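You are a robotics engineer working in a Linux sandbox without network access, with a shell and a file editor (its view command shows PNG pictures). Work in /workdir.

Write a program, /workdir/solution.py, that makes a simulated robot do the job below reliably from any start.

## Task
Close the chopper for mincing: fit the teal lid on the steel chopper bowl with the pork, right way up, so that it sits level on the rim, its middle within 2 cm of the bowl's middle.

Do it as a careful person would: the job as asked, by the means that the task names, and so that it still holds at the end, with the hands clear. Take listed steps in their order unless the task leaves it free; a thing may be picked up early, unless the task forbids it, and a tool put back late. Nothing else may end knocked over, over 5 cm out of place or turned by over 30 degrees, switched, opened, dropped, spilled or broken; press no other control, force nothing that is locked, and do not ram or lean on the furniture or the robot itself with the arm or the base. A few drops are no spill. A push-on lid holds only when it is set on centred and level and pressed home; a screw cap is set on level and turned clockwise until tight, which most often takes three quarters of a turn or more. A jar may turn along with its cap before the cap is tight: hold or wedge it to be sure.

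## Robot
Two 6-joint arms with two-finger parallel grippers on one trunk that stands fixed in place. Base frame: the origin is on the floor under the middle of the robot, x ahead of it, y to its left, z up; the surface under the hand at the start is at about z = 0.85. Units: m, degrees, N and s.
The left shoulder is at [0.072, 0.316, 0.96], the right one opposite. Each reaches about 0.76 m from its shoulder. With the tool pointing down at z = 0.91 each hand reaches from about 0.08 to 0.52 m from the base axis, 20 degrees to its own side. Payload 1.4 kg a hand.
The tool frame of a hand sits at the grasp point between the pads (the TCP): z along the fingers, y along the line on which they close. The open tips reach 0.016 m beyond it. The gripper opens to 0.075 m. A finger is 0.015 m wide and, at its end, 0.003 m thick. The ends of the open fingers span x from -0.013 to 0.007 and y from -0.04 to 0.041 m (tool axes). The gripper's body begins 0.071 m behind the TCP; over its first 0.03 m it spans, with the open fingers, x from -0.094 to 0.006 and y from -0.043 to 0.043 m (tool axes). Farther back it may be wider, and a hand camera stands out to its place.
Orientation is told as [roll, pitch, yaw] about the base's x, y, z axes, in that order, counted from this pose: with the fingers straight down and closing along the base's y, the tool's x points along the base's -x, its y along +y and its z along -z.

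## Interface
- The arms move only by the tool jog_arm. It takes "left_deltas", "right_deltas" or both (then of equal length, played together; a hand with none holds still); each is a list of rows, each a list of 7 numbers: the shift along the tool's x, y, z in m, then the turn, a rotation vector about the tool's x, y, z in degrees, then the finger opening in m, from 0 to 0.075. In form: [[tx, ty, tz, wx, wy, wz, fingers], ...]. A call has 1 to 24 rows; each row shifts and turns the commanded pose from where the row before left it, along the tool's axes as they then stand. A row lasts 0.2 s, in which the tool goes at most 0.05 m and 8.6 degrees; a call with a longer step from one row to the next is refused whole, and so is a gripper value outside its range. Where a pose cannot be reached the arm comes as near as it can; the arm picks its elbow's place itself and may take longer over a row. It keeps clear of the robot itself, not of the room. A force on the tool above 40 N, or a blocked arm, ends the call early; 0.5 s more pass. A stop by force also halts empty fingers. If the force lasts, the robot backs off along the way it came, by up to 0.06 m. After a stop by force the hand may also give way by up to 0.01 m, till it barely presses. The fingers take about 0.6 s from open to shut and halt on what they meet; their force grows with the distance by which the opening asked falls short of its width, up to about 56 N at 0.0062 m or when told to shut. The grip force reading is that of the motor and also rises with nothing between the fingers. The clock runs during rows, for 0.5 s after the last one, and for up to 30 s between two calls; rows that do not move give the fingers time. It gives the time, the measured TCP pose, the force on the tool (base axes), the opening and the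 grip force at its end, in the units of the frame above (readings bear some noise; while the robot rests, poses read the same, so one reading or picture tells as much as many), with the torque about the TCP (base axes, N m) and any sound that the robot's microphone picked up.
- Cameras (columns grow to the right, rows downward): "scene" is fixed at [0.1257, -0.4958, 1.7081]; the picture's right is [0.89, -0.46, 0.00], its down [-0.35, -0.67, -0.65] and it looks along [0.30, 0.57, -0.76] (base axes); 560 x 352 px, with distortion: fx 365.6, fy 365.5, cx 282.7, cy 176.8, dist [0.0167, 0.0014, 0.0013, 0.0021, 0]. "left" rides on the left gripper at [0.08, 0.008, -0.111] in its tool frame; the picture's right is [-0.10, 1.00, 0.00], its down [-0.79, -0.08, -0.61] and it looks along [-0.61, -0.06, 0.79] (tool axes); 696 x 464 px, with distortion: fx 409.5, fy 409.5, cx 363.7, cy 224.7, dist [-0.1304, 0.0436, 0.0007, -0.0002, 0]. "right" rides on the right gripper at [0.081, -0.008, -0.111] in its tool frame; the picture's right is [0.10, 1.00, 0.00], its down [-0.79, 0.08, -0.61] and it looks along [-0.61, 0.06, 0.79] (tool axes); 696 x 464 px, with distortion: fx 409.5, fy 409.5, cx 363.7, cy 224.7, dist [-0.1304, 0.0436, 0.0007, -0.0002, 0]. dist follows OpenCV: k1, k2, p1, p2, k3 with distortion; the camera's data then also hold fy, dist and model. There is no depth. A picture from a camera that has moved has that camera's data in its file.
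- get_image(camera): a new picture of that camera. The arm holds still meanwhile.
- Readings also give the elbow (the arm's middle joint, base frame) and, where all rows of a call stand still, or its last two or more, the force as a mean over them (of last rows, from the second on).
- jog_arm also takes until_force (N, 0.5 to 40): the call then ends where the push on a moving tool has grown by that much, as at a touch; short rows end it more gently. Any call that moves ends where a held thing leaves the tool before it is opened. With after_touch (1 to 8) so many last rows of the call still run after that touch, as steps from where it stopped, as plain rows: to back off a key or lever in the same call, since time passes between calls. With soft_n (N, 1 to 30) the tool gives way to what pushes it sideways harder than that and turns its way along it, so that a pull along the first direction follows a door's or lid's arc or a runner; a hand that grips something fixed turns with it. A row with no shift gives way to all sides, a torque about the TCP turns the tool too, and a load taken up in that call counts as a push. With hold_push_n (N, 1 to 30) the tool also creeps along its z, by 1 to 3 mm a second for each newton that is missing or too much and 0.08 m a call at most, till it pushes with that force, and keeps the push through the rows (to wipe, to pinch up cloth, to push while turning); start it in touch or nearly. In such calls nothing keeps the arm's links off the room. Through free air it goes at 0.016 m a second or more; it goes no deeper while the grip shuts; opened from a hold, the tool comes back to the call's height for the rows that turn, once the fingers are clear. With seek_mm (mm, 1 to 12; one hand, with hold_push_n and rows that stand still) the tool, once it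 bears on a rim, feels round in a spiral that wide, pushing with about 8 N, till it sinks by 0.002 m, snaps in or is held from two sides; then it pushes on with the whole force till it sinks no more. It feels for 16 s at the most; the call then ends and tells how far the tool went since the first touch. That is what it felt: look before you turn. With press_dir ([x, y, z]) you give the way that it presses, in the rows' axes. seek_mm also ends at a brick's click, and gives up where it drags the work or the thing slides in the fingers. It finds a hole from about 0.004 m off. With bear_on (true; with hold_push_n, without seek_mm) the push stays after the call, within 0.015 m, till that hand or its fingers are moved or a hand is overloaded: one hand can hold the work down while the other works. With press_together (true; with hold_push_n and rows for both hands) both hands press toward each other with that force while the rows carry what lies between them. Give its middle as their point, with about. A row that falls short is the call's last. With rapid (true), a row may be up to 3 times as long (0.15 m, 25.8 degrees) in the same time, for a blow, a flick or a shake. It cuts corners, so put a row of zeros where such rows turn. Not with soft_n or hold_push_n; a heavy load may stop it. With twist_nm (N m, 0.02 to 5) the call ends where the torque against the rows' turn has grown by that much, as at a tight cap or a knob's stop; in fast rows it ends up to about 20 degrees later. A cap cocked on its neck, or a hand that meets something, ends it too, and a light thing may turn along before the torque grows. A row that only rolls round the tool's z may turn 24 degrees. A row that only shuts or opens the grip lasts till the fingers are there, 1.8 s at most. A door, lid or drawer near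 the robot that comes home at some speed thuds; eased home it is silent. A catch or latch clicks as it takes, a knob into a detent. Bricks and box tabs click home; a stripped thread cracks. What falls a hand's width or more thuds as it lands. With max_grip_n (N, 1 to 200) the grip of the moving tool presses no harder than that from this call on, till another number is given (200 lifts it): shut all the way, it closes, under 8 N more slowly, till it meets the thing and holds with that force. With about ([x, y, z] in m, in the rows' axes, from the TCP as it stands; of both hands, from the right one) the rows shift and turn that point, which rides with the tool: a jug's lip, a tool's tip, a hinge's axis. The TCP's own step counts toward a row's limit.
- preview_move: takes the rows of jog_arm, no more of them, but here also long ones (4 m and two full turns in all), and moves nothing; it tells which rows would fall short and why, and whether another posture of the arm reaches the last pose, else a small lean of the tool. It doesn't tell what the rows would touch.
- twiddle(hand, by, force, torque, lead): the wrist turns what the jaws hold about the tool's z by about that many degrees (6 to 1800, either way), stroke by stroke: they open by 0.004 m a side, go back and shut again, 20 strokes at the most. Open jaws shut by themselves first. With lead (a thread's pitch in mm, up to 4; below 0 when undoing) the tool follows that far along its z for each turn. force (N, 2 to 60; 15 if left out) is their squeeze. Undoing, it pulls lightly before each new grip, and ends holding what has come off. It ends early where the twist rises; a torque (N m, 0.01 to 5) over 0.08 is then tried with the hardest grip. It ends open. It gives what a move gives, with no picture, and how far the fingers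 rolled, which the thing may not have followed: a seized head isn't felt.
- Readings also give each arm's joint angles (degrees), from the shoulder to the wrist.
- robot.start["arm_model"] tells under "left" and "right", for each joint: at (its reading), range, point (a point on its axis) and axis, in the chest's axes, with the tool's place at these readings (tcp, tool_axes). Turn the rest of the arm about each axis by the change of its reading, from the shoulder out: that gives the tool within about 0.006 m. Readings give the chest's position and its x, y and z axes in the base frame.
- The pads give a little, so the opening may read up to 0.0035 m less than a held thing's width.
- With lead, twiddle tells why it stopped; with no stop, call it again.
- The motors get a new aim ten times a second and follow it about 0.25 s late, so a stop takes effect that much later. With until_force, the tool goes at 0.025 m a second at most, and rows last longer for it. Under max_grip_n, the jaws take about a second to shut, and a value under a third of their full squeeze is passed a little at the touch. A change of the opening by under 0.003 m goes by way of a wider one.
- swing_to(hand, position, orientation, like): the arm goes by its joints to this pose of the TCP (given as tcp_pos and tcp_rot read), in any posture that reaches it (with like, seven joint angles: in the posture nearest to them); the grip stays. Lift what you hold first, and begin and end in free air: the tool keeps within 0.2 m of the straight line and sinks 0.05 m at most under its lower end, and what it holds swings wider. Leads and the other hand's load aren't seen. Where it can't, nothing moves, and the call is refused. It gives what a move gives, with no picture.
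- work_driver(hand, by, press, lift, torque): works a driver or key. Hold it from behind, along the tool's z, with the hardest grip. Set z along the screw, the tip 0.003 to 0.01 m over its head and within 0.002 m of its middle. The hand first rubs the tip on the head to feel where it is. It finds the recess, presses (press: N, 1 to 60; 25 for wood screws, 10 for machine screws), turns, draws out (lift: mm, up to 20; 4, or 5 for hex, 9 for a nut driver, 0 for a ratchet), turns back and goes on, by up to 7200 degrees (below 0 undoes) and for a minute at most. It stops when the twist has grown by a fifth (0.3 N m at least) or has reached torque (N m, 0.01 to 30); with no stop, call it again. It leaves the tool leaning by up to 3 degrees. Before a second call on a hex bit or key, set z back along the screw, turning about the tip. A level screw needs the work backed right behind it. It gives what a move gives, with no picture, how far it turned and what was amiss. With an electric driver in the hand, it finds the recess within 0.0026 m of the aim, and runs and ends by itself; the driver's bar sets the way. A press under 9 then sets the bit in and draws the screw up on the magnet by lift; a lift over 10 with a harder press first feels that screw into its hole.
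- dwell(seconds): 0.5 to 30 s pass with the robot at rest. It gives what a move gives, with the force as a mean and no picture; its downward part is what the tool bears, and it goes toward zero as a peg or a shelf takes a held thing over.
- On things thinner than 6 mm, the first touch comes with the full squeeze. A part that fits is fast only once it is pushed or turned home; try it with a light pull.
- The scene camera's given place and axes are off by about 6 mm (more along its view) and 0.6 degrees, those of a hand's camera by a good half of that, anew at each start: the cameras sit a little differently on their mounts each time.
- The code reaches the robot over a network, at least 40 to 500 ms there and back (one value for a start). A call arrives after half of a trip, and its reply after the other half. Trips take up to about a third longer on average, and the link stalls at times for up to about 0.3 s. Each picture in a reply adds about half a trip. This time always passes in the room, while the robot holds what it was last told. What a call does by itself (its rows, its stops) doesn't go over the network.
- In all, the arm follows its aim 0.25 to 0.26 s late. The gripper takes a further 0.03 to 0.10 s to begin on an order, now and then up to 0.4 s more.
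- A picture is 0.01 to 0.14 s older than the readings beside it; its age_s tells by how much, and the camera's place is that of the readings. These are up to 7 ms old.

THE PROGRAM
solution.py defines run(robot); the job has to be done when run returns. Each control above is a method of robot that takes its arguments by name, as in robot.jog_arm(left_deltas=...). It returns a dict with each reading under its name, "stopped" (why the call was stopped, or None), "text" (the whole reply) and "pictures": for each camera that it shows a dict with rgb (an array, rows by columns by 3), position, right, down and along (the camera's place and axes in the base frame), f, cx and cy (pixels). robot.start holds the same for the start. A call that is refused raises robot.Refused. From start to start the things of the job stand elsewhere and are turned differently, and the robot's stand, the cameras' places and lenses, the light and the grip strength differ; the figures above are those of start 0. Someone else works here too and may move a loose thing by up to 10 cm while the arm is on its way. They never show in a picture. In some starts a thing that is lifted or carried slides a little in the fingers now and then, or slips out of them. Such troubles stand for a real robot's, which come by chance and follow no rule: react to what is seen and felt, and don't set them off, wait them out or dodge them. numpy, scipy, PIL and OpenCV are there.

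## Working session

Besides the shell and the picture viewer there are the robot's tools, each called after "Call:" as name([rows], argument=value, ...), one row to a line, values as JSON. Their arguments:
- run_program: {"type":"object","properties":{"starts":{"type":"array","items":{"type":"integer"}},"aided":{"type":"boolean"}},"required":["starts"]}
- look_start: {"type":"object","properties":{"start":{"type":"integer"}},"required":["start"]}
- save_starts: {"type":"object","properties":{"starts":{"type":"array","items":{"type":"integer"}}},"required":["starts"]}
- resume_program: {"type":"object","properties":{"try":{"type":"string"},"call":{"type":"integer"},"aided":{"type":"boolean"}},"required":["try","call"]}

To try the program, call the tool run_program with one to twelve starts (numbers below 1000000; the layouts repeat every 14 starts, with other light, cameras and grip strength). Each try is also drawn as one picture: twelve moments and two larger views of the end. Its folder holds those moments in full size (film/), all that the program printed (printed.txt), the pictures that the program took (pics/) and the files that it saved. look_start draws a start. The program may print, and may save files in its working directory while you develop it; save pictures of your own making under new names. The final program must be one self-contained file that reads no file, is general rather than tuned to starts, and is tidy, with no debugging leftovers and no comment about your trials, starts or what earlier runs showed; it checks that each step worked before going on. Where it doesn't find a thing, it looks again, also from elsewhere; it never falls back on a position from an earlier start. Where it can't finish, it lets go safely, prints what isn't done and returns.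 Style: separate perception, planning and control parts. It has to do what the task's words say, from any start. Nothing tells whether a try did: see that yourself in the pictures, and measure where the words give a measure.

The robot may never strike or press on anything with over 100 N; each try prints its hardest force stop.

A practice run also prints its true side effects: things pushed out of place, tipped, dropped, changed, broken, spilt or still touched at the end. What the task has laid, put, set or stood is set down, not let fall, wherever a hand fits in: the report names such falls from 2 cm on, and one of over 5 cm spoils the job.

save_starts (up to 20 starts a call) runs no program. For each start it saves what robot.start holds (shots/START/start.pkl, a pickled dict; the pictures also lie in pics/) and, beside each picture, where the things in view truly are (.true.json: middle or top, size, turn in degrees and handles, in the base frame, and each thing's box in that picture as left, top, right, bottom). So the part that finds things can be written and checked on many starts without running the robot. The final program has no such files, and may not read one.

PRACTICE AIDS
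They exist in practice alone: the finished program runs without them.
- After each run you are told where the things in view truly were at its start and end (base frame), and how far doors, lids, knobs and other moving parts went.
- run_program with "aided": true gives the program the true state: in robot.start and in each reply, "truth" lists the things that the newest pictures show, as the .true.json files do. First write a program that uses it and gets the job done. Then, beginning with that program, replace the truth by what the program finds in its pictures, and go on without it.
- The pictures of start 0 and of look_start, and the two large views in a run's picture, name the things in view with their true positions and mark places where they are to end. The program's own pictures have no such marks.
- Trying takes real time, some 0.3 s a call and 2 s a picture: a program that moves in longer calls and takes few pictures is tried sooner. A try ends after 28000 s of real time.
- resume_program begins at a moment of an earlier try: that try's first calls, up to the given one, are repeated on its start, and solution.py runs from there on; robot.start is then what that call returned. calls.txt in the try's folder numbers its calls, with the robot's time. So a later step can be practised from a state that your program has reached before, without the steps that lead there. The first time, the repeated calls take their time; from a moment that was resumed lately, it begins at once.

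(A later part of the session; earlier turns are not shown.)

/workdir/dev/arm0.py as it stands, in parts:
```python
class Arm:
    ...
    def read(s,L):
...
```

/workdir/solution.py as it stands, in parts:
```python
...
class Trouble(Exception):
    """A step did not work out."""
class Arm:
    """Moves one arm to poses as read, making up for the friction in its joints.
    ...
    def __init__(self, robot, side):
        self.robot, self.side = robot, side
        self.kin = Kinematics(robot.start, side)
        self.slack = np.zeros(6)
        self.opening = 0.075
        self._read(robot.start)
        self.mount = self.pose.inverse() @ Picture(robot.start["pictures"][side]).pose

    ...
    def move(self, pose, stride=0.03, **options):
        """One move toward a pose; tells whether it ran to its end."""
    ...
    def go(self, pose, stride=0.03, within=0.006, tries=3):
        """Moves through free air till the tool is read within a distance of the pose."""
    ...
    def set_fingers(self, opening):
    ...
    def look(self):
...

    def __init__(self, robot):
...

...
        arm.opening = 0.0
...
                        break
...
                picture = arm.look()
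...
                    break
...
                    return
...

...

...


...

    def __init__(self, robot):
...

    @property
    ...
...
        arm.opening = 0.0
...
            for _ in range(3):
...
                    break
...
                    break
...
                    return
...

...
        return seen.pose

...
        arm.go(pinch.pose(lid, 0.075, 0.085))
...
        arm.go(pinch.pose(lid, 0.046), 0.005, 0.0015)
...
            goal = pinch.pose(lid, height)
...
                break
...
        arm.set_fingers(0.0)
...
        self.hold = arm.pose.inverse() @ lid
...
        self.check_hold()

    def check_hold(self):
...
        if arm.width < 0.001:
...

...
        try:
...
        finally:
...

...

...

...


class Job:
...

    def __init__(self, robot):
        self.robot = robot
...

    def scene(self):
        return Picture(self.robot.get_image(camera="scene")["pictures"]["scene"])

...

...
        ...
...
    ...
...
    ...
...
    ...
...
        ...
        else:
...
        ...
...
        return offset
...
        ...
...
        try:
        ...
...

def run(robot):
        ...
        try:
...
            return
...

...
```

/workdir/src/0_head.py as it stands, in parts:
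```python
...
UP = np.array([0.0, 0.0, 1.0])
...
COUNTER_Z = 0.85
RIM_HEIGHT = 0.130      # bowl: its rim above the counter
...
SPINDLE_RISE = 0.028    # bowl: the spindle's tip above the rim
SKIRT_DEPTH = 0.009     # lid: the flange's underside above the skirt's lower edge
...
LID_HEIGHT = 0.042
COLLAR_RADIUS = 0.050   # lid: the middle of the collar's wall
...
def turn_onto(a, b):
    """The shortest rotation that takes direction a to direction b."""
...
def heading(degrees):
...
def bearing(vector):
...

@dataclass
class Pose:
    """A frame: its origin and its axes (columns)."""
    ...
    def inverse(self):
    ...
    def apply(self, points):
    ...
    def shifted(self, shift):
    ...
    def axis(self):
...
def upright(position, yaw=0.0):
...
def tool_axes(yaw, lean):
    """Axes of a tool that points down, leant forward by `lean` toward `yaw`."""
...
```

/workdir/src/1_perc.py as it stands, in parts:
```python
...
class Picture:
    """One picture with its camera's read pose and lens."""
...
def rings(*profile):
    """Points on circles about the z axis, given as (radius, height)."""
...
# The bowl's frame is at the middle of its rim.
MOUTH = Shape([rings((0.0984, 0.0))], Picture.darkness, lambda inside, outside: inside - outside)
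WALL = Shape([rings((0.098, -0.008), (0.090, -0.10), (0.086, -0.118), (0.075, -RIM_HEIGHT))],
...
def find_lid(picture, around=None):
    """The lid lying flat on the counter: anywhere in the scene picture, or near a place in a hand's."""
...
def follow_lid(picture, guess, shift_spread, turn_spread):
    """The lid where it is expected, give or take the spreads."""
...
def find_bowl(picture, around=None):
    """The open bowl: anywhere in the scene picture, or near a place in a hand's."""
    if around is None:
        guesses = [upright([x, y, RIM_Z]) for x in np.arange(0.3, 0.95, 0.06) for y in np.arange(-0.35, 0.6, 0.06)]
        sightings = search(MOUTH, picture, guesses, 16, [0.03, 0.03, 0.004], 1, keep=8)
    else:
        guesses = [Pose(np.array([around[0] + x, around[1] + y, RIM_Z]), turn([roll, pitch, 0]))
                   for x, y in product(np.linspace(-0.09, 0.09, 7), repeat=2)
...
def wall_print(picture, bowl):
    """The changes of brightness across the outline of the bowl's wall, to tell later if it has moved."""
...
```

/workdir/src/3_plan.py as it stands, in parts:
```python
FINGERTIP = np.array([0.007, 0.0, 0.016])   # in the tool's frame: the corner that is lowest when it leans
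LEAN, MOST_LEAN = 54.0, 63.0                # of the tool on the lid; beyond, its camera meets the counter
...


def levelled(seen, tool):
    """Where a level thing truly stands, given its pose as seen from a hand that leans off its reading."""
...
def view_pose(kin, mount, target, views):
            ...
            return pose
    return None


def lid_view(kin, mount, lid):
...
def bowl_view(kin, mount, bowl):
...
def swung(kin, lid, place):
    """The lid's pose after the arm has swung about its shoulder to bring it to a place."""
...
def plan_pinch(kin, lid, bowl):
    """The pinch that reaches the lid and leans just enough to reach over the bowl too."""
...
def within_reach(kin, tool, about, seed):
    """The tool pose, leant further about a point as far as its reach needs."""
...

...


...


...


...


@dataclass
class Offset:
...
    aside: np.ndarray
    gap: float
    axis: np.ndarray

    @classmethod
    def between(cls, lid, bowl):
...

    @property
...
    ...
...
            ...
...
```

View /workdir/v/m.png

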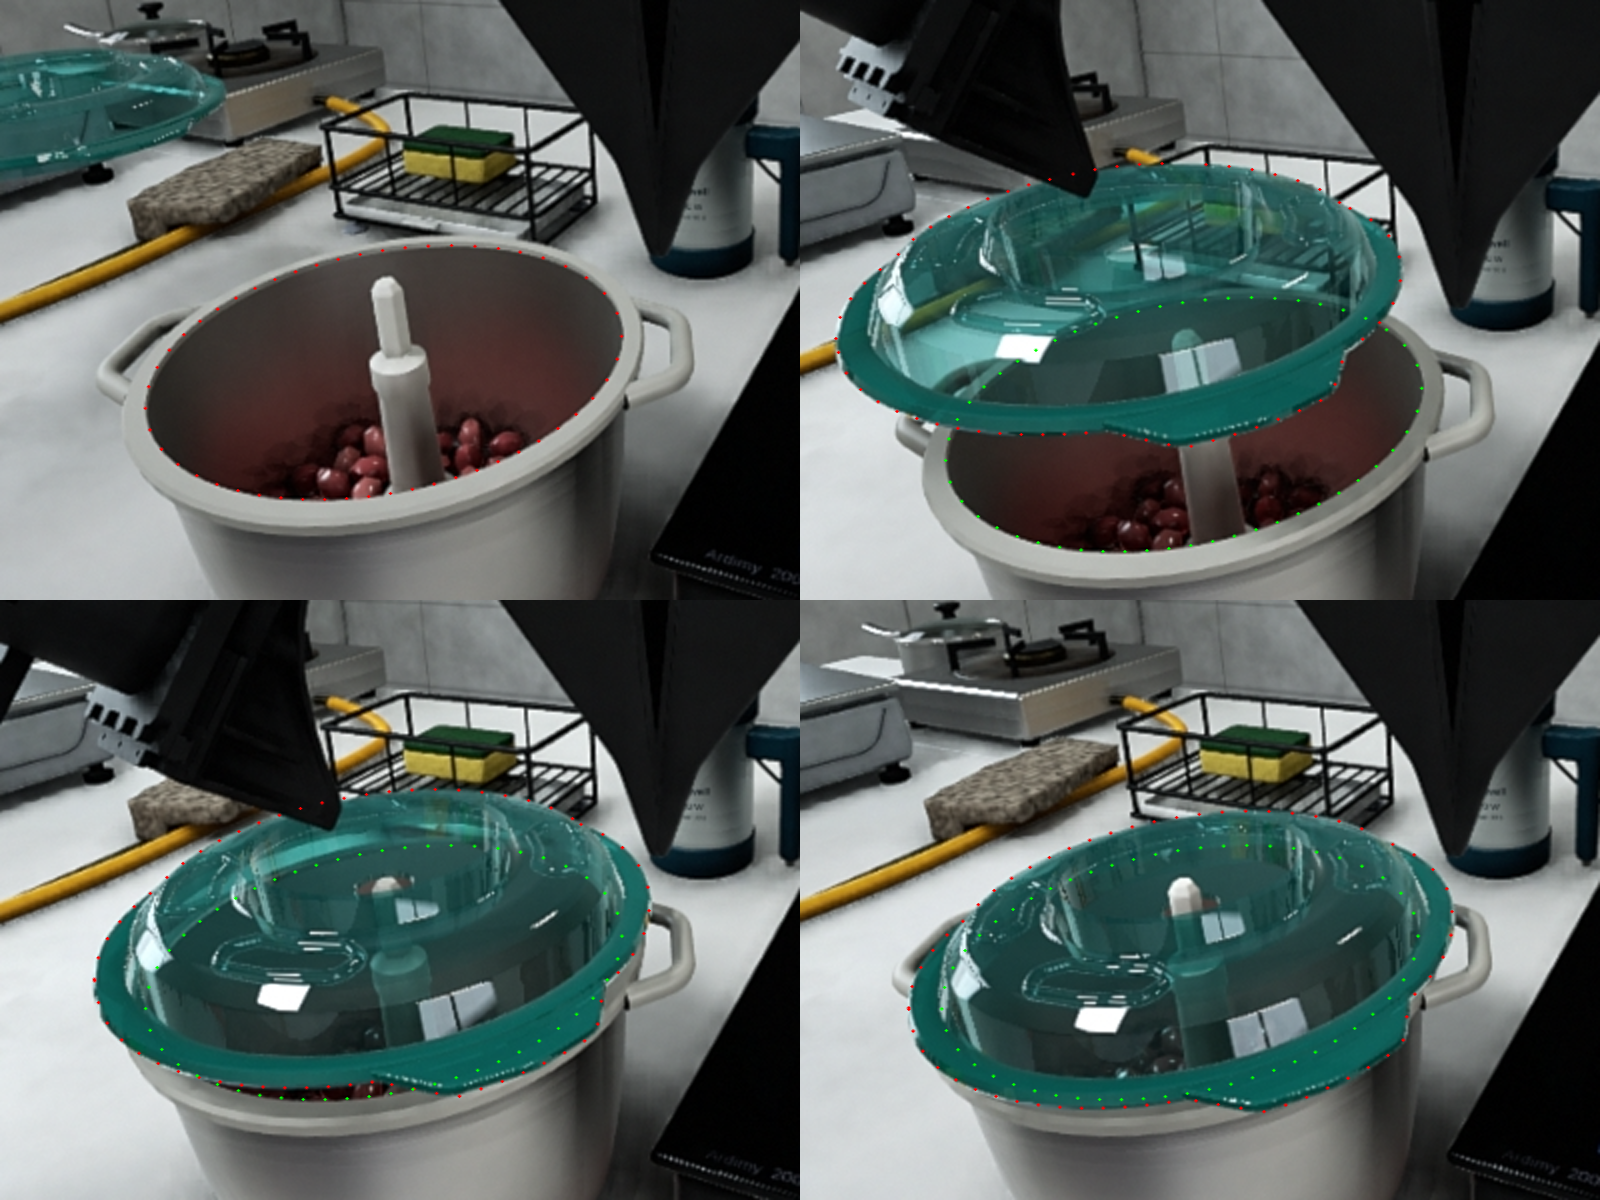

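```bash
cd /workdir; cat > src/5_job.py <<'E'
class Watcher:
    """The right hand, held still with its camera on the bowl."""

    def __init__(self, robot):
        self.arm = Arm(robot, "right")
        self.aim = None     # the place that the camera is aimed at
        self.bowl = None    # the middle of the rim
        self.seen = None    # the rim as this camera sees it
        self.wall = None

    def watch(self, places):
        """Looks for the open bowl at one place after the other, and stays aimed at it."""
        arm = self.arm
        arm.opening = 0.0
        for place in places:
            for _ in range(4):
                if self.aim is None or np.linalg.norm(self.aim - place) > 0.02:
                    view = bowl_view(arm.kin, arm.mount, place)
                    if view is None:
                        break
                    arm.go(view)
                    self.aim = place
                picture = arm.look()
                seen = find_bowl(picture, place)
                place, bowl = seen.pose.pos, levelled(seen.pose, arm.pose)
                if seen.score < 0.5 or seen.pose.tilt > 12 or abs(bowl[2] - RIM_Z) > 0.03:
                    break
                if seen.score > 0.75 and np.linalg.norm(self.aim - place) <= 0.02:
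                    self.bowl, self.seen, self.wall = bowl, seen.pose, wall_print(picture, seen.pose)
                    return
        raise Trouble("the bowl was not found")

    def expect(self, lid):
        """How this camera would see a lid that has this pose."""
        return Pose(self.seen.pos, turn_onto(UP, self.seen.axis)) @ lid.shifted(-self.bowl)

    def measure(self, expected, shift_spread, turn_spread):
        """The lid's pose over the bowl, and whether the bowl still stands where it was seen."""
        picture = self.arm.look()
        for wider in (1, 3):
            seen = follow_lid(picture, self.expect(expected), wider * shift_spread, wider * turn_spread)
            if seen.score > 0.7:
                lid = (Pose(self.seen.pos, turn_onto(UP, self.seen.axis)).inverse() @ seen.pose).shifted(self.bowl)
                return lid, np.corrcoef(self.wall, wall_print(picture, self.seen))[0, 1] > 0.7
        raise Trouble("the lid is not seen over the bowl")


class Carrier:
    """The left hand, which finds, pinches and carries the lid. Its poses are as this arm reads them."""

    def __init__(self, robot):
        self.arm = Arm(robot, "left")
        self.hold = None                        # the held lid in the tool's frame
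        self.flat = upright([0.55, 0.35, COUNTER_Z])  # the lid where it last lay flat on the counter
        self.last = None                        # the lid where it was last seen or held

    @property
    def lid(self):
        return self.arm.pose @ self.hold

    def find(self, places):
        """Looks for the lid at one place after the other."""
        arm = self.arm
        arm.opening = 0.0
        for place in places:
            for _ in range(3):
                view = lid_view(arm.kin, arm.mount, place.pos)
                if view is None:
                    break
                arm.go(view)
                seen = find_lid(arm.look(), place)
                if seen.score < 0.35:
                    break
                moved, place = np.linalg.norm(seen.pose.pos - place.pos), seen.pose
                if seen.score > 0.6 and moved < 0.05:
                    self.last = place
                    return
        raise Trouble("the lid was not found")

    def _follow(self, expected, shift_spread, turn_spread, least_match):
        seen = follow_lid(self.arm.look(), expected, shift_spread, turn_spread)
        if seen.match < least_match or seen.in_view < 0.3:
            raise Trouble("the lid is not where it was")
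        self.last = seen.pose
        return seen.pose

    def pinch(self, bowl):
        """Sets the fingers astride the collar's wall, down to a touch, and shuts them."""
        arm, lid = self.arm, self.last
        pinch = plan_pinch(arm.kin, lid, bowl)
        arm.opening = PINCH_OPENING
        arm.go(pinch.pose(lid, 0.075, 0.085))
        arm.go(pinch.pose(lid, 0.060, 0.075), 0.015, 0.002)
        lid = self._follow(lid, 0.010, 2.0, 0.65)
        arm.go(pinch.pose(lid, 0.052), 0.015, 0.002)
        lid = self._follow(lid, 0.004, 1.0, 0.55)
        arm.go(pinch.pose(lid, 0.046), 0.005, 0.0015)
        for height in np.arange(0.040, 0.021, -0.003):
            goal = pinch.pose(lid, height)
            if not arm.move(goal, 0.004):
                raise Trouble("the left arm was stopped over the lid")
            if height < 0.038 and (arm.pose.pos - goal.pos) @ lid.axis > 0.0015:
                break
        lid = self._follow(lid, 0.003, 1.0, 0.45)
        if not astride(arm.pose.inverse() @ lid):
            raise Trouble("the fingers are not astride the collar")
        arm.set_fingers(0.0)
        if not 0.001 < arm.width < 0.010:
            raise Trouble("the fingers did not shut on the collar")
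        self.hold = arm.pose.inverse() @ lid
        if lid.pos[2] < COUNTER_Z + 0.025 and lid.tilt < 9:
            self.flat = lid
        self.bring(lid.shifted(0.025 * UP), 0.008)
        self.check_hold()

    def check_hold(self):
        """Sees how the lid now sits in the fingers."""
        arm = self.arm
        self.last = self.lid
        if arm.width < 0.001:
            raise Trouble("the lid has left the fingers")
        self.hold = arm.pose.inverse() @ self._follow(self.lid, 0.004, 2.5, 0.4)

    def bring(self, lid, stride=0.02, within=0.006, tries=3):
        """Moves the held lid to a pose."""
        arm = self.arm
        try:
            arm.go(within_reach(arm.kin, lid @ self.hold.inverse(), lid.pos, arm.joints), stride, within, tries)
        finally:
            self.last = self.lid

    def carry(self, place, gap=CARRY_GAP, **options):
        """Brings the lid, level, over a place and that far above the height of its seat."""
        place = np.r_[place[:2], self.flat.pos[2] + RIM_HEIGHT - SKIRT_DEPTH + gap]
        lid = swung(self.arm.kin, self.lid, place)
        level = swung(self.arm.kin, self.flat, place).axis
        self.bring(Pose(place, turn_onto(lid.axis, level) @ lid.rot), **options)

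    def put_down(self, bowl):
        """Sets the held lid on the counter, clear of the bowl."""
        place = beside(bowl, self.flat.pos)
        self.carry(self.lid.pos)
        self.carry(place)
        self.carry(place, SKIRT_DEPTH - RIM_HEIGHT + 0.025)
        self.carry(place, SKIRT_DEPTH - RIM_HEIGHT - 0.002, stride=0.005, tries=1)

    def let_go(self):
        """Opens the fingers and draws the hand up and back."""
        arm = self.arm
        arm.set_fingers(PINCH_OPENING)
        self.hold = None
        for pose, stride in zip(way_out(arm.kin, arm.pose, arm.joints), (0.008, 0.03, 0.03)):
            arm.go(pose, stride)


class Job:
    """The steps of the job, each checked, and what to do when one fails."""

    def __init__(self, robot):
        self.robot = robot
        self.watcher, self.carrier = Watcher(robot), Carrier(robot)

    def scene(self):
        return Picture(self.robot.get_image(camera="scene")["pictures"]["scene"])

    def bowl_places(self):
        """Where to look for the bowl: where it was, where the scene camera sees it, then all over."""
        if self.watcher.seen is not None:
            yield self.watcher.seen.pos
        seen = find_bowl(self.scene())
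        if seen.score > 0.5:
            yield seen.pose.pos
        for x, y in SWEEP:
            yield np.array([x, y - 0.2, RIM_Z])

    def lid_places(self):
        """Where to look for the lid: where it was, where the scene camera sees it, then all over."""
        last = self.carrier.last
        if last is not None:
            yield resting(last, self.watcher.bowl)
        seen = find_lid(self.scene())
        if seen.score > 0.4:
            yield seen.pose
        yield upright(self.watcher.bowl)
        for x, y in SWEEP:
            yield upright([x, y + 0.2, COUNTER_Z])

    def carry_over(self):
        """Lifts the lid, takes a fresh look at the bowl and brings the lid over it."""
        carrier, watcher = self.carrier, self.watcher
        carrier.carry(carrier.lid.pos)
        aside = beside(watcher.bowl, carrier.lid.pos)
        if np.linalg.norm(aside - carrier.lid.pos) > 0.02:
            carrier.carry(beside(watcher.bowl, carrier.flat.pos))
        carrier.check_hold()
        watcher.watch(self.bowl_places())
        carrier.carry(watcher.bowl)
        carrier.check_hold()

    def lower(self):
        """Steers the lid down onto the rim; tells whether the bowl stayed where it was."""
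        carrier, watcher = self.carrier, self.watcher
        lid = upright(watcher.bowl + (CARRY_GAP - SKIRT_DEPTH) * UP, bearing(carrier.lid.rot[:, 0]))
        spreads, descent = (0.02, 4.0), Descent()
        for _ in range(40):
            lid, bowl_stayed = watcher.measure(lid, *spreads)
            offset = Offset.between(lid, watcher.bowl)
            if offset.gap > 0.02 and not bowl_stayed:
                return False
            if offset.down:
                return True
            shift, gap = descent.step(offset)
            held = carrier.lid
            carrier.bring(Pose(held.pos + shift, turn_onto(offset.axis, UP) @ held.rot),
                          0.005, 0.0012, 3 if gap > SKIRT_DEPTH else 1)
            lid = Pose(lid.pos + carrier.lid.pos - held.pos, carrier.lid.rot @ held.rot.T @ lid.rot)
            spreads = 0.005, 2.0
        raise Trouble("the lid does not come down on the rim")

    def attempt(self):
        carrier, watcher = self.carrier, self.watcher
        if watcher.seen is None:
            for arm in (carrier.arm, watcher.arm):
                arm.go(Pose(np.r_[arm.pose.pos[:2], COUNTER_Z + 0.135], arm.pose.rot))
            watcher.watch(self.bowl_places())
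        carrier.find(self.lid_places())
        carrier.pinch(watcher.bowl)
        for _ in range(3):
            self.carry_over()
            if self.lower():
                break
        else:
            raise Trouble("the bowl does not stay in its place")
        yaw = bearing(carrier.lid.rot[:, 0])
        carrier.let_go()
        lid, _ = watcher.measure(upright(watcher.bowl - SKIRT_DEPTH * UP, yaw), 0.005, 2.0)
        offset = Offset.between(lid, watcher.bowl)
        if not offset.seated:
            raise Trouble(f"the lid lies {offset}")
        return offset

    def back_off(self):
        """Leaves the left hand empty and clear, after setting the lid down if it is still held."""
        carrier = self.carrier
        try:
            if carrier.hold is not None and carrier.arm.width > 0.001:
                carrier.put_down(self.watcher.bowl)
        except Trouble as trouble:
            print(f"While setting the lid down: {trouble}.")
        try:
            carrier.let_go()
        except Trouble as trouble:
            print(f"While drawing back: {trouble}.")


def run(robot):
    job = Job(robot)
    for _ in range(ATTEMPTS):
        try:
            print(f"The chopper is closed: the lid lies {job.attempt()}.")
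            return
        except (Trouble, robot.Refused) as trouble:
            print(f"Trouble: {trouble}.")
            job.back_off()
    print("Not done: the lid does not sit on the bowl.")
E
python3 - <<'E'
import re
p='/workdir/src/0_head.py'; s=open(p).read()
s=s.replace("SPINDLE_RISE = 0.028 ","RIM_Z = COUNTER_Z + RIM_HEIGHT\nSPINDLE_RISE = 0.028 ")
open(p,'w').write(s)
p='/workdir/src/1_perc.py'; s=open(p).read()
s=s.replace("rings((0.0965, 0.0))","rings((0.0984, 0.0))")
s=s.replace("    rim = COUNTER_Z + RIM_HEIGHT\n","").replace("[x, y, rim]","[x, y, RIM_Z]").replace("around[1] + y, rim]","around[1] + y, RIM_Z]")
open(p,'w').write(s)
p='/workdir/src/3_plan.py'; s=open(p).read()
s=s.replace('''CARRY_GAP = SKIRT_DEPTH + SPINDLE_RISE + 0.020
''','''PINCH_OPENING = 0.024
CARRY_GAP = SKIRT_DEPTH + SPINDLE_RISE + 0.020  # of the carried lid above its seat
SWEEP = [(x, y) for y in (0.1, 0.25, -0.05) for x in (0.55, 0.7, 0.42)]
ATTEMPTS = 8
''')
s=s.replace('''    raise Trouble(f"no view of {np.round(target, 2)} is in reach")
''','''    return None
''')
s=s[:s.index("@dataclass\nclass Offset")]+'''def astride(hold):
    """Whether the open fingers stand on both sides of the collar's wall, given the lid in the tool's frame."""
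    tip = hold.inverse().apply(FINGERTIP)
    return abs(np.linalg.norm(tip[:2]) - COLLAR_RADIUS) < 0.010 and 0.015 < tip[2] < LID_HEIGHT


def beside(bowl, place):
    """The place, pushed away from the bowl as far as a lid there needs to be clear of it."""
    away = (place - bowl) * [1, 1, 0]
    return place + heading(bearing(away)) * max(0.27 - np.linalg.norm(away), 0.0)


def resting(lid, bowl):
    """Where a lid that was last at this pose is likely to lie: on the bowl or on the counter."""
    on_bowl = np.linalg.norm((lid.pos - bowl)[:2]) < 0.09 and lid.pos[2] > RIM_Z - 0.05
    return upright([*lid.pos[:2], RIM_Z if on_bowl else COUNTER_Z], bearing(lid.rot[:, 0]))


def way_out(kin, tool, seed):
    """Tool poses that lead up off the lid, and back toward the shoulder above the bowl's height."""
    back = -heading(bearing(tool.pos - kin.shoulder))
    clear = tool.shifted(0.035 * UP + 0.010 * back)
    reach = np.linalg.norm((tool.pos - kin.shoulder)[:2])
    high = tool.pos + back * np.clip(reach - 0.45, 0.0, 0.08) + UP * (RIM_Z + 0.11 - tool.pos[2])
    rest = Pose(kin.shoulder * [1, 1, 0] + [0.30, 0.02, RIM_Z + 0.11], tool_axes(0, 45))
    return [within_reach(kin, clear, clear.pos, seed), within_reach(kin, Pose(high, tool.rot), high, seed), rest]


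@dataclass
class Offset:
    """How the lid stands to its seat on the bowl."""
    aside: np.ndarray
    gap: float
    axis: np.ndarray

    @classmethod
    def between(cls, lid, bowl):
        shift = lid.pos - bowl
        return cls(shift * [1, 1, 0], shift[2] + SKIRT_DEPTH, lid.axis)

    @property
    def miss(self):
        return np.linalg.norm(self.aside)

    @property
    def tilt(self):
        return np.degrees(np.arccos(np.clip(self.axis[2], -1, 1)))

    @property
    def down(self):
        """Whether the skirt is well inside the mouth all round, so that the lid may be let go."""
        return self.miss < 0.008 and self.gap < 0.002 and self.tilt < 1.5

    @property
    def seated(self):
        return self.miss < 0.010 and abs(self.gap) < 0.003 and self.tilt < 1.3

    def __str__(self):
        return f"{1000 * self.miss:.1f} mm off centre, {1000 * self.gap:.1f} mm up and tilted by {self.tilt:.1f} degrees"


class Descent:
    """Chooses the lid's next step: down a stage only when it is well enough centred for that stage.

    Where the lid comes to rest short of its seat, it is lifted and aimed a little to one side.
    """
    STAGES = [(0.042, 0.0060, 3.0),     # gap; the miss and tilt with which the lid may go on down
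              (0.024, 0.0025, 1.5),     # the hole just over the spindle
              (0.013, 0.0013, 1.0),     # the skirt just over the mouth
              (0.005, 0.0060, 3.0),
              (-0.002, 0.0060, 3.0)]
    AIMS = [np.zeros(3)] + [0.003 * heading(angle) for angle in (45, 225, 135, 315)]

    def __init__(self):
        self.stage, self.stay, self.aim = 0, 0, 0

    def step(self, offset):
        """The shift to make, and the gap that it aims at."""
        gap, miss, tilt = self.STAGES[self.stage]
        off_aim = np.linalg.norm(offset.aside - self.AIMS[self.aim])
        patience = 1 + 0.2 * self.stay
        self.stay += 1
        if off_aim > 0.008 or offset.tilt > 4:
            self._enter(0 if offset.gap > 0.018 else 1)
        elif offset.gap > gap + 0.004 and self.stay > 2 and self.stage > 1 or self.stay > 2 and gap < 0:
            self.aim += 1
            if self.aim == len(self.AIMS):
                raise Trouble("the lid does not come down on the rim")
            self._enter(1 if offset.gap > 0.016 else 2)
        elif gap > 0 and off_aim < miss * patience and offset.tilt < tilt * patience and offset.gap < gap + 0.02 * (self.stage == 0) + 0.004:
            self._enter(self.stage + 1)
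        gap = self.STAGES[self.stage][0]
        return (gap - offset.gap) * UP + self.AIMS[self.aim] - offset.aside, gap

    def _enter(self, stage):
        self.stage, self.stay = stage, 0


'''
open(p,'w').write(s)
E
cat > dev/harness.py <<'E'


import pickle as _pk, traceback as _tb
_LOG=[]; _T={}; _N=[0,0]
np.set_printoptions(precision=1,suppress=True,linewidth=200)
class _Spy:
    def __init__(s,r): s.r=r; s.start=r.start; s.Refused=r.Refused; s.note(r.start)
    def note(s,L):
        for t in L.get('truth') or []:
            o=_T.get(t['name'])
            if o and 'lid' not in t['name']:
                k='centre' if 'centre' in t else 'top'
                if k in t and k in o and np.linalg.norm(np.array(t[k])-o[k])>0.002: print('   MOVED',_N[0],t['name'],o[k],t[k])
            _T[t['name']]=t
    def __getattr__(s,k):
        def f(**kw):
            L=getattr(s.r,k)(**kw); _N[0]+=1; s.note(L); _N[1]=L.get('time',_N[1])
            if k=='get_image':
                p=dict(L['pictures'][kw['camera']]); p['rgb']=cv2.imencode('.png',np.asarray(p['rgb']))[1]
                _LOG.append(dict(cam=kw['camera'],pic=p,call=_N[0],truth={t['name']:t for t in L.get('truth') or [] if 'chopper' in t['name']}))
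            extra=[l for l in L['text'].split('\n') if 'reach' in l or 'sound' in l or 'hear' in l]
            if L.get('stopped') or extra: print('   !!',_N[0],L.get('time'),L.get('stopped'),extra)
            return L
        return f
_J=[None]
def _wrap(name):
    fn=globals()[name]
    def f(picture,*a):
        seen=fn(picture,*a); e=_LOG[-1]; e['tag']=name; e['fit']=(seen.pose.pos,seen.pose.rot,seen.in_view,seen.match)
        e['args']=[(x.pos,x.rot) if isinstance(x,Pose) else x for x in a]
        txt=f"[{len(_LOG)-1}/{e['call']} {_N[1]:.0f}s] {e['cam'][0]} {name} v{seen.in_view:.2f} m{seen.match:.2f}"
        t=_T.get('teal chopper lid'); b=_T.get('chopper bowl rim'); job=_J[0]
        if e['cam']=='right' and name=='follow_lid':
            w=job.watcher; e['bowl']=(w.seen.pos,w.seen.rot); lv=turn_onto(w.seen.axis,UP)
            o=lv@(seen.pose.pos-w.seen.pos)+SKIRT_DEPTH*UP; e['off']=o
            txt+=f" off {o*1000} tilt {np.degrees((lv@seen.pose.axis)[:2])} wall {np.corrcoef(w.wall,wall_print(picture,w.seen))[0,1]:.2f}"
            if t and b: txt+=f" TRUE {(np.array(t['centre'])-b['top']-[0,0,0.012])*1000} {t['tilt']}"
        else:
            txt+=f" {np.round(seen.pose.pos*1000)} {np.degrees(seen.pose.axis[:2])}"
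            if e['cam']=='left':
                arm=job.carrier.arm; e['tool']=(arm.pose.pos,arm.pose.rot); tip=seen.pose.inverse().apply(arm.pose.apply(FINGERTIP))*1000
                if name=='follow_lid': txt+=f" tip r{np.hypot(*tip[:2]):.1f} z{tip[2]:.1f} w{arm.width}"
            if t and b: txt+=f" TRUE {b['top'] if 'bowl' in name else (t['centre'],t['tilt'])}"
        print(txt); return seen
    globals()[name]=f
for _n in ('find_lid','follow_lid','find_bowl'): _wrap(_n)
_init=Job.__init__
def _ji(s,r): _init(s,r); _J[0]=s
Job.__init__=_ji
_run=run
def run(robot):
    try: _run(_Spy(robot))
    except Exception: print(_tb.format_exc()[-900:])
    _pk.dump(_LOG,open('log.pkl','wb'))
E
cat >> dev/lib.py <<'E'
def loadlog(d):
    log=pickle.load(open(glob.glob('/workdir/runs/'+d+'*/log.pkl')[0],'rb'))
    for e in log:
        if e['pic']['rgb'].ndim<3: e['pic']['rgb']=cv2.imdecode(e['pic']['rgb'],1)
    return log
E
cat > build.sh <<'E'
cd /workdir; cat src/[0-9]_*.py dev/harness.py > solution.py; python3 -c "import solution"; rm -rf __pycache__
E
sh build.sh; df -h /workdir | tail -1
```

```text
/dev/vda        252G  1.6G   80G   2% /
```

Call:
run_program(starts=[2,3,5], aided=true)

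```text
start 2: the program ran to its end; ended at 42 s after 33 calls; force stops 0; side effects: chopper lid is still touched; picture: runs/007_start2/film.png
truly, at the start (base frame, m): teal chopper lid middle [0.528, 0.334, 0.871], turned -90.0 degrees; chopper bowl rim top [0.481, 0.031, 0.98], turned -90.0 degrees; cooker less key middle [0.503, -0.272, 0.91], slid to -0.0 (shut 0.0, open 0.002); black induction cooker middle [0.657, -0.227, 0.88], turned -90.0 degrees; shallow steel pan middle [0.638, -0.498, 0.896], turned -90.0 degrees; steel stock pot middle [0.705, -0.226, 1.005], turned -90.0 degrees; white chopper spindle middle [0.481, 0.031, 0.931], turned -90.0 degrees; steel chopper bowl middle [0.481, 0.031, 0.916], turned -66.0 degrees; yellow gas hose middle [0.59, 0.554, 0.827]; dark steel tray middle [0.655, -0.569, 0.858], turned -90.0 degrees; second left drawer unit drawer middle [0.632, -0.075, 0.579], slid to 0.0 (shut 0.0, open 0.495)
truly, at the end (base frame, m): teal chopper lid middle [0.501, 0.027, 1.046], turned -128.0 degrees; chopper bowl rim top [0.481, 0.031, 0.98], turned -90.0 degrees; steel chopper bowl middle [0.481, 0.031, 0.916], turned -66.0 degrees; white chopper spindle middle [0.481, 0.031, 0.931], turned -90.0 degrees; pulse key middle [0.85, 0.044, 1.03], slid to -0.0 (shut 0.0, open 0.003); round middle key middle [0.85, 0.03, 1.03], slid to -0.0 (shut 0.0, open 0.003); crescent key middle [0.85, 0.015, 1.03], slid to -0.0 (shut 0.0, open 0.003); steel stock pot middle [0.705, -0.226, 1.005], turned -90.0 degrees; teal chopper motor middle [0.85, 0.008, 0.94], turned -90.0 degrees; black induction cooker middle [0.657, -0.227, 0.88], turned -90.0 degrees; black wire rack middle [0.847, 0.271, 0.902],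 turned -88.0 degrees; white drip tray middle [0.84, 0.271, 0.87], turned -88.0 degrees; sponge middle [0.868, 0.29, 0.908]
truly, parts that move: cooker less key slides from 0 (shut) to 2 (open) mm: -0 at the start, -0 to -0 on the way, -0 at the end; second left drawer unit drawer slides from 0 (shut) to 495 (open) mm: 0 at the start, 0 to 0 on the way, 0 at the end; pulse key slides from 0 (shut) to 3 (open) mm: -0 at the start, -0 to -0 on the way, -0 at the end; round middle key slides from 0 (shut) to 3 (open) mm: -0 at the start, -0 to -0 on the way, -0 at the end; crescent key slides from 0 (shut) to 3 (open) mm: -0 at the start, -0 to -0 on the way, -0 at the end
[0/3 3s] s find_bowl v1.00 m1.00 [481.  28. 982.] [-0.5  0.5] TRUE [0.481, 0.031, 0.98]
[1/5 6s] r find_bowl v1.00 m0.95 [484.  30. 972.] [ 3.7 -0.4] TRUE [0.481, 0.031, 0.98]
[2/6 6s] s find_lid v1.00 m1.00 [526. 337. 847.] [0.1 0. ] TRUE ([0.528, 0.334, 0.871], 0)
[3/8 10s] l find_lid v1.00 m0.94 [527. 332. 848.] [ 1.2 -1.3] TRUE ([0.528, 0.334, 0.871], 0)
[4/11 14s] l follow_lid v0.82 m0.90 [528. 331. 848.] [ 1.1 -1.4] tip r88.3 z59.1 w0.0241 TRUE ([0.528, 0.334, 0.871], 0)
[5/13 16s] l follow_lid v0.48 m0.91 [527. 332. 850.] [ 0.7 -1.6] tip r49.5 z51.2 w0.0241 TRUE ([0.528, 0.334, 0.871], 0)
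[6/22 27s] l follow_lid v0.51 m0.66 [529. 331. 849.] [ 1.1 -1.4] tip r50.1 z26.9 w0.0241 TRUE ([0.528, 0.334, 0.871], 0)
[7/26 32s] l follow_lid v0.50 m0.71 [525. 330. 870.] [ 2.4 -2.5] tip r51.6 z27.8 w0.0029 TRUE ([0.523, 0.332, 0.89], 2)
[8/28 35s] l follow_lid v0.49 m0.76 [ 519.  330. 1028.] [ 0.4 -1.7] tip r53.5 z27.6 w0.0029 TRUE ([0.518, 0.333, 1.049], 1)
[9/29 35s] r find_bowl v1.00 m0.96 [484.  30. 972.] [ 3.7 -0.3] TRUE [0.481, 0.031, 0.98]
[10/32 41s] l follow_lid v0.50 m0.71 [ 502.   28. 1026.] [ 0.9 -3.3] tip r53.4 z28.2 w0.0029 TRUE ([0.501, 0.027, 1.046], 2)
, wider * turn_spread)
  File "solution.py", line 982, in f
    txt+=f" off {o*1000} tilt {np.degrees((lv@seen.pose.axis)[:2])} wall {np.corrcoef(w.wall,wall_print(picture,w.seen))[0,1]:.2f}"
                                                                          ~~~~~~~~~~~^^^^^^^^^^^^^^^^^^^^^^^^^^^^^^^^^^^
    c = cov(x, y, rowvar, dtype=dtype)
    X = np.concatenate((X, y), axis=0)
ValueError: all the input array dimensions except for the concatenation axis must match exactly, but along dimension 1, the array at index 0 has size 660 and the array at index 1 has size 648

start 3: the program ran to its end; ended at 128 s after 101 calls; force stops 0; side effects: chopper lid is still touched; picture: runs/007_start3/film.png
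truly, at the start (base frame, m): teal chopper lid middle [0.532, 0.343, 0.871], turned -90.0 degrees; chopper bowl rim top [0.481, 0.031, 0.98], turned -90.0 degrees; black induction cooker middle [0.657, -0.227, 0.88], turned -90.0 degrees; shallow steel pan middle [0.638, -0.498, 0.896], turned -90.0 degrees; steel stock pot middle [0.705, -0.226, 1.005], turned -90.0 degrees; white chopper spindle middle [0.481, 0.031, 0.931], turned -90.0 degrees; steel chopper bowl middle [0.481, 0.031, 0.916], turned -66.0 degrees; yellow gas hose middle [0.59, 0.554, 0.827]; top left drawer unit drawer middle [0.632, -0.075, 0.721], slid to 0.0 (shut 0.0, open 0.495); dark steel tray middle [0.655, -0.569, 0.858], turned -90.0 degrees; second left drawer unit drawer middle [0.632, -0.075, 0.579], slid to 0.0 (shut 0.0, open 0.495)
truly, at the end (base frame, m): teal chopper lid middle [0.482, 0.034, 1.001], turned -130.0 degrees; chopper bowl rim top [0.481, 0.031, 0.98], turned -90.0 degrees; steel chopper bowl middle [0.481, 0.031, 0.916], turned -66.0 degrees; white chopper spindle middle [0.481, 0.031, 0.931], turned -90.0 degrees; steel stock pot middle [0.705, -0.226, 1.005], turned -90.0 degrees; pulse key middle [0.85, 0.044, 1.03], slid to -0.0 (shut 0.0, open 0.003); round middle key middle [0.85, 0.03, 1.03], slid to -0.0 (shut 0.0, open 0.003); black induction cooker middle [0.657, -0.227, 0.88], turned -90.0 degrees; crescent key middle [0.85, 0.015, 1.03], slid to -0.0 (shut 0.0, open 0.003); teal chopper motor middle [0.85, 0.008, 0.94], turned -90.0 degrees; black wire rack middle [0.847, 0.271, 0.902], turned -88.0 degrees; white drip tray middle [0.84, 0.271, 0.87], turned -88.0 degrees; sponge middle [0.868, 0.29, 0.908]; domed steel lid middle [0.638, -0.498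, 0.963], turned -90.0 degrees
truly, parts that move: top left drawer unit drawer slides from 0 (shut) to 495 (open) mm: 0 at the start, 0 to 0 on the way, 0 at the end; second left drawer unit drawer slides from 0 (shut) to 495 (open) mm: 0 at the start, 0 to 0 on the way, 0 at the end; orange gas valve turns from 0 (shut) to 180 (open) degrees: 0 at the start, 0 to 0 on the way, 0 at the end; pulse key slides from 0 (shut) to 3 (open) mm: -0 at the start, -0 to -0 on the way, -0 at the end; round middle key slides from 0 (shut) to 3 (open) mm: -0 at the start, -0 to -0 on the way, -0 at the end; crescent key slides from 0 (shut) to 3 (open) mm: -0 at the start, -0 to -0 on the way, -0 at the end
 m0.72 [527. 426. 896.] [-2.7 -6.6] tip r46.3 z27.0 w0.0032 TRUE ([0.524, 0.414, 0.9], 6)
[15/63 83s] l follow_lid v0.50 m0.71 [ 524.  425. 1053.] [ 0.1 -6. ] tip r46.4 z28.2 w0.003 TRUE ([0.521, 0.416, 1.058], 6)
[16/64 83s] r find_bowl v1.00 m1.00 [493.  40. 996.] [-1.9 -1.1] TRUE [0.481, 0.031, 0.98]
[17/67 90s] l follow_lid v0.51 m0.70 [ 484.   36. 1052.] [-7.1 -2.6] tip r46.1 z27.7 w0.003 TRUE ([0.48, 0.038, 1.054], 7)
[18/68 90s] r follow_lid v1.00 m0.75 off [ 0.5  7.9 64.3] tilt [-5.8 -6.3] wall 0.98 TRUE [-1.  7. 62.] 7
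[19/72 96s] r follow_lid v1.00 m0.79 off [-0.  -2.8 40.5] tilt [ 0.1 -0. ] wall 0.98 TRUE [ 1. -2. 39.] 2
[20/76 101s] r follow_lid v1.00 m0.87 off [-0.4  0.3 23.7] tilt [0.2 0.2] wall 0.96 TRUE [ 0.  1. 22.] 2
[21/79 104s] r follow_lid v1.00 m0.90 off [ 1.2  0.9 12.1] tilt [-0.3  0.2] wall 0.90 TRUE [ 1.  1. 11.] 1
[22/82 107s] r follow_lid v1.00 m0.92 off [ 0.7  1.8 13.2] tilt [ 0.2 -0.1] wall 0.93 TRUE [ 1.  3. 11.] 2
[23/85 110s] r follow_lid v1.00 m0.91 off [-0.2 -1.6 12.8] tilt [-0.   0.1] wall 0.86 TRUE [ 0. -1. 11.] 1
[24/87 113s] r follow_lid v1.00 m0.89 off [ 0.3 -1.6  7.3] tilt [-0.1  0.2] wall 0.78 TRUE [ 1. -1.  6.] 1
[25/89 114s] r follow_lid v1.00 m0.90 off [ 1.9 -1.5  3.2] tilt [-0.8  0. ] wall 0.71 TRUE [ 1. -1.  2.] 1
[26/91 116s] r follow_lid v1.00 m0.90 off [ 1.9 -1.6  3.1] tilt [-0.9 -0.2] wall 0.70 TRUE [ 1. -1.  1.] 1
[27/93 118s] r follow_lid v1.00 m0.91 off [ 2.  -1.5  2.2] tilt [-1.1 -0.6] wall 0.68 TRUE [ 1. -1.  1.] 0
[28/97 123s] r follow_lid v1.00 m0.90 off [-0.2  2.4 11.9] tilt [1.1 0.3] wall 0.91 TRUE [ 0.  3. 10.] 2
, wider * turn_spread)
  File "solution.py", line 982, in f
    txt+=f" off {o*1000} tilt {np.degrees((lv@seen.pose.axis)[:2])} wall {np.corrcoef(w.wall,wall_print(picture,w.seen))[0,1]:.2f}"
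                                                                          ~~~~~~~~~~~^^^^^^^^^^^^^^^^^^^^^^^^^^^^^^^^^^^
    c = cov(x, y, rowvar, dtype=dtype)
    X = np.concatenate((X, y), axis=0)
ValueError: all the input array dimensions except for the concatenation axis must match exactly, but along dimension 1, the array at index 0 has size 756 and the array at index 1 has size 744

start 5: the program ran to its end; ended at 73 s after 65 calls; force stops 0; side effects: chopper lid is still touched; picture: runs/007_start5/film.png
truly, at the start (base frame, m): teal chopper lid middle [0.625, 0.291, 0.871], turned -90.0 degrees; chopper bowl rim top [0.581, -0.019, 0.98], turned -90.0 degrees; cooker less key middle [0.603, -0.322, 0.91], slid to -0.0 (shut 0.0, open 0.002); white chopper spindle middle [0.581, -0.019, 0.931], turned -90.0 degrees; steel chopper bowl middle [0.581, -0.019, 0.916], turned -66.0 degrees; yellow gas hose middle [0.69, 0.504, 0.827]; black induction cooker middle [0.757, -0.277, 0.88], turned -90.0 degrees; orange gas valve middle [0.113, 0.388, 0.655], turned to 0.0 degrees (shut 0.0, open 180.0); top left drawer unit drawer middle [0.732, -0.125, 0.721], slid to 0.0 (shut 0.0, open 0.495); steel stock pot middle [0.805, -0.276, 1.005], turned -90.0 degrees; shallow steel pan middle [0.738, -0.548, 0.896], turned -90.0 degrees; cereal bowl middle [0.642, 0.315, 0.524], turned -98.0 degrees
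truly, at the end (base frame, m): teal chopper lid middle [0.583, -0.019, 0.993], turned -127.0 degrees; chopper bowl rim top [0.581, -0.019, 0.98], turned -90.0 degrees; steel chopper bowl middle [0.581, -0.019, 0.916], turned -66.0 degrees; white chopper spindle middle [0.581, -0.019, 0.931], turned -90.0 degrees; cooker less key middle [0.603, -0.322, 0.91], slid to -0.0 (shut 0.0, open 0.002); cooker more key middle [0.603, -0.353, 0.91], slid to -0.0 (shut 0.0, open 0.002); pulse key middle [0.95, -0.006, 1.03], slid to -0.0 (shut 0.0, open 0.003); round middle key middle [0.95, -0.02, 1.03], slid to -0.0 (shut 0.0, open 0.003); crescent key middle [0.95, -0.035, 1.03], slid to -0.0 (shut 0.0, open 0.003); teal chopper motor middle [0.95, -0.042, 0.94], turned -90.0 degrees; steel stock pot middle [0.805, -0.276, 1.005], turned -90.0 degrees; black induction cooker middle [0.757, -0.277, 0.88], turned -90.0 degrees; black wire rack middle [0.947, 0.221, 0.902], turned -88.0 degrees; white drip tray middle [0.94, 0.221, 0.87], turned -88.0 degrees; sponge middle [0.968, 0.24, 0.908]
truly, parts that move: cooker less key slides from 0 (shut) to 2 (open) mm: -0 at the start, -0 to -0 on the way, -0 at the end; orange gas valve turns from 0 (shut) to 180 (open) degrees: 0 at the start, 0 to 0 on the way, 0 at the end; top left drawer unit drawer slides from 0 (shut) to 495 (open) mm: 0 at the start, 0 to 0 on the way, 0 at the end; cooker more key slides from 0 (shut) to 2 (open) mm: -0 at the start, -0 to -0 on the way, -0 at the end; pulse key slides from 0 (shut) to 3 (open) mm: -0 at the start, -0 to -0 on the way, -0 at the end; round middle key slides from 0 (shut) to 3 (open) mm: -0 at the start, -0 to -0 on the way, -0 at the end; crescent key slides from 0 (shut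) to 3 (open) mm: -0 at the start, -0 to -0 on the way, -0 at the end
85.1 z60.8 w0.0242 TRUE ([0.625, 0.291, 0.871], 0)
[5/16 18s] l follow_lid v0.47 m0.83 [620. 291. 852.] [ 0.3 -0.8] tip r50.1 z51.8 w0.0242 TRUE ([0.625, 0.291, 0.871], 0)
[6/26 30s] l follow_lid v0.51 m0.73 [621. 290. 851.] [ 1.2 -0.8] tip r50.0 z26.8 w0.0242 TRUE ([0.625, 0.291, 0.871], 0)
[7/31 36s] l follow_lid v0.49 m0.70 [611. 292. 873.] [ 2.2 -1.8] tip r51.9 z26.7 w0.0031 TRUE ([0.617, 0.291, 0.892], 2)
[8/35 41s] l follow_lid v0.49 m0.76 [ 612.  290. 1027.] [ 1.1 -0.2] tip r52.0 z27.0 w0.0031 TRUE ([0.616, 0.291, 1.046], 1)
[9/36 41s] r find_bowl v1.00 m0.98 [577. -17. 965.] [-0.5  3.9] TRUE [0.581, -0.019, 0.98]
[10/38 46s] l follow_lid v0.49 m0.72 [ 573.    6. 1027.] [ 0.2 -2.3] tip r52.4 z26.8 w0.0031 TRUE ([0.578, 0.004, 1.044], 2)
[11/39 46s] r follow_lid v0.98 m0.96 off [-4.7 23.1 54. ] tilt [-1.  -2.6] wall 0.98 TRUE [-3. 23. 52.] 2
[12/43 51s] r follow_lid v1.00 m0.91 off [ 3.3 -0.1 38.1] tilt [-0.2 -0.5] wall 0.98 TRUE [ 3. -1. 37.] 1
[13/47 55s] r follow_lid v1.00 m0.88 off [ 0.9 -1.7 25.1] tilt [-0.4  0.3] wall 0.95 TRUE [ 0. -1. 24.] 1
[14/51 60s] r follow_lid v1.00 m0.91 off [ 0.6 -0.5 19.9] tilt [-0.6  0.4] wall 0.94 TRUE [ 0.  0. 19.] 1
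[15/55 64s] r follow_lid v1.00 m0.93 off [-1.7  0.4  7.6] tilt [ 0.7 -0.1] wall 0.79 TRUE [-2.  1.  6.] 2
[16/59 68s] r follow_lid v1.00 m0.92 off [ 1.1 -0.  14.2] tilt [-0.3 -0. ] wall 0.90 TRUE [ 1.  0. 13.] 1
[17/61 69s] r follow_lid v1.00 m0.92 off [-0.6  0.6  4.2] tilt [ 0.5 -0.2] wall 0.76 TRUE [-1.  1.  3.] 2
[18/63 71s] r follow_lid v1.00 m0.92 off [ 2.5 -0.8  2.6] tilt [-0.8  0.3] wall 0.75 TRUE [2. 0. 1.] 1
, wider * turn_spread)
  File "solution.py", line 982, in f
    txt+=f" off {o*1000} tilt {np.degrees((lv@seen.pose.axis)[:2])} wall {np.corrcoef(w.wall,wall_print(picture,w.seen))[0,1]:.2f}"
                                                                          ~~~~~~~~~~~^^^^^^^^^^^^^^^^^^^^^^^^^^^^^^^^^^^
    c = cov(x, y, rowvar, dtype=dtype)
    X = np.concatenate((X, y), axis=0)
ValueError: all the input array dimensions except for the concatenation axis must match exactly, but along dimension 1, the array at index 0 has size 660 and the array at index 1 has size 672
```

```bash
cd /workdir; head -22 runs/007_start3/printed.txt; cat runs/007_start3/calls.txt | head -50 | cut -c1-200
```

```text
[0/3 3s] s find_bowl v1.00 m1.00 [469.  13. 980.] [ 0.2 -0.2] TRUE [0.481, 0.031, 0.98]
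[1/5 6s] r find_bowl v1.00 m1.00 [492.  39. 998.] [-2. -1.] TRUE [0.481, 0.031, 0.98]
[2/7 8s] r find_bowl v1.00 m1.00 [492.  40. 996.] [-1.9 -1. ] TRUE [0.481, 0.031, 0.98]
[3/8 8s] s find_lid v1.00 m1.00 [526. 334. 856.] [0.  0.4] TRUE ([0.532, 0.343, 0.871], 0)
[4/10 13s] l find_lid v1.00 m0.93 [546. 343. 865.] [-2.2  0.6] TRUE ([0.532, 0.343, 0.871], 0)
[5/15 19s] l follow_lid v0.76 m0.91 [538. 350. 868.] [-2.4 -0.3] tip r78.0 z55.8 w0.0239 TRUE ([0.532, 0.343, 0.871], 0)
[6/17 22s] l follow_lid v0.49 m0.96 [537. 351. 865.] [-3.  -0.7] tip r49.2 z56.5 w0.0239 TRUE ([0.532, 0.343, 0.871], 0)
[7/26 33s] l follow_lid v0.49 m0.75 [536. 349. 865.] [-2.7 -0.4] tip r51.6 z25.6 w0.0239 TRUE ([0.532, 0.343, 0.871], 0)
[8/30 38s] l follow_lid v0.50 m0.75 [539. 355. 890.] [-1.7 -0. ] tip r47.0 z26.4 w0.0042 TRUE ([0.535, 0.347, 0.894], 1)
   !! 31 41.8 stopped in row 9 (left hand): the held thing left the tool; the commanded pose is now the measured one []
Trouble: the left arm was stopped on its way.
[9/37 51s] l find_lid v1.00 m0.86 [535. 417. 871.] [-3.3 -4.8] TRUE ([0.521, 0.411, 0.88], 5)
[10/39 53s] l find_lid v1.00 m0.93 [535. 420. 873.] [-3.2 -5.2] TRUE ([0.521, 0.411, 0.88], 5)
[11/43 58s] l follow_lid v0.76 m0.92 [527. 420. 877.] [-3.5 -5.9] tip r81.0 z55.0 w0.0242 TRUE ([0.521, 0.411, 0.88], 5)
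[12/46 61s] l follow_lid v0.47 m0.96 [527. 421. 875.] [-3.3 -6.1] tip r48.9 z54.0 w0.0242 TRUE ([0.521, 0.411, 0.88], 5)
[13/55 72s] l follow_lid v0.48 m0.78 [523. 423. 873.] [-2.7 -6.1] tip r47.9 z26.7 w0.0242 TRUE ([0.521, 0.411, 0.88], 5)
[14/59 77s] l follow_lid v0.51 m0.72 [527. 426. 896.] [-2.7 -6.6] tip r46.3 z27.0 w0.0032 TRUE ([0.524, 0.414, 0.9], 6)
[15/63 83s] l follow_lid v0.50 m0.71 [ 524.  425. 1053.] [ 0.1 -6. ] tip r46.4 z28.2 w0.003 TRUE ([0.521, 0.416, 1.058], 6)
[16/64 83s] r find_bowl v1.00 m1.00 [493.  40. 996.] [-1.9 -1.1] TRUE [0.481, 0.031, 0.98]
[17/67 90s] l follow_lid v0.51 m0.70 [ 484.   36. 1052.] [-7.1 -2.6] tip r46.1 z27.7 w0.003 TRUE ([0.48, 0.038, 1.054], 7)
[18/68 90s] r follow_lid v1.00 m0.75 off [ 0.5  7.9 64.3] tilt [-5.8 -6.3] wall 0.98 TRUE [-1.  7. 62.] 7
[19/72 96s] r follow_lid v1.00 m0.79 off [-0.  -2.8 40.5] tilt [ 0.1 -0. ] wall 0.98 TRUE [ 1. -2. 39.] 2
1 1.6 s jog_arm
2 3.3 s jog_arm
3 3.6 s get_image
4 6.4 s jog_arm
5 6.6 s get_image
6 8.3 s jog_arm
7 8.6 s get_image
8 9.2 s get_image
9 13.0 s jog_arm
10 13.2 s get_image
11 15.7 s jog_arm
12 17.0 s jog_arm
13 18.1 s jog_arm
14 19.2 s jog_arm
15 19.4 s get_image
16 21.6 s jog_arm
17 21.9 s get_image
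18 23.7 s jog_arm
19 25.1 s jog_arm
20 26.4 s jog_arm
21 27.6 s jog_arm
22 28.9 s jog_arm
23 30.2 s jog_arm
24 31.4 s jog_arm
25 32.7 s jog_arm
26 32.9 s get_image
27 34.9 s jog_arm
28 36.8 s jog_arm
29 38.3 s jog_arm
30 38.5 s get_image
31 41.8 s jog_arm
32 43.3 s jog_arm
33 45.4 s jog_arm
34 46.7 s jog_arm
35 48.8 s jog_arm
36 50.6 s jog_arm
37 50.7 s get_image
38 52.7 s jog_arm
39 52.8 s get_image
40 55.3 s jog_arm
41 56.7 s jog_arm
42 57.8 s jog_arm
43 58.0 s get_image
44 60.2 s jog_arm
45 61.3 s jog_arm
46 61.6 s get_image
47 63.7 s jog_arm
48 65.0 s jog_arm
49 66.1 s jog_arm
50 67.2 s jog_arm
```

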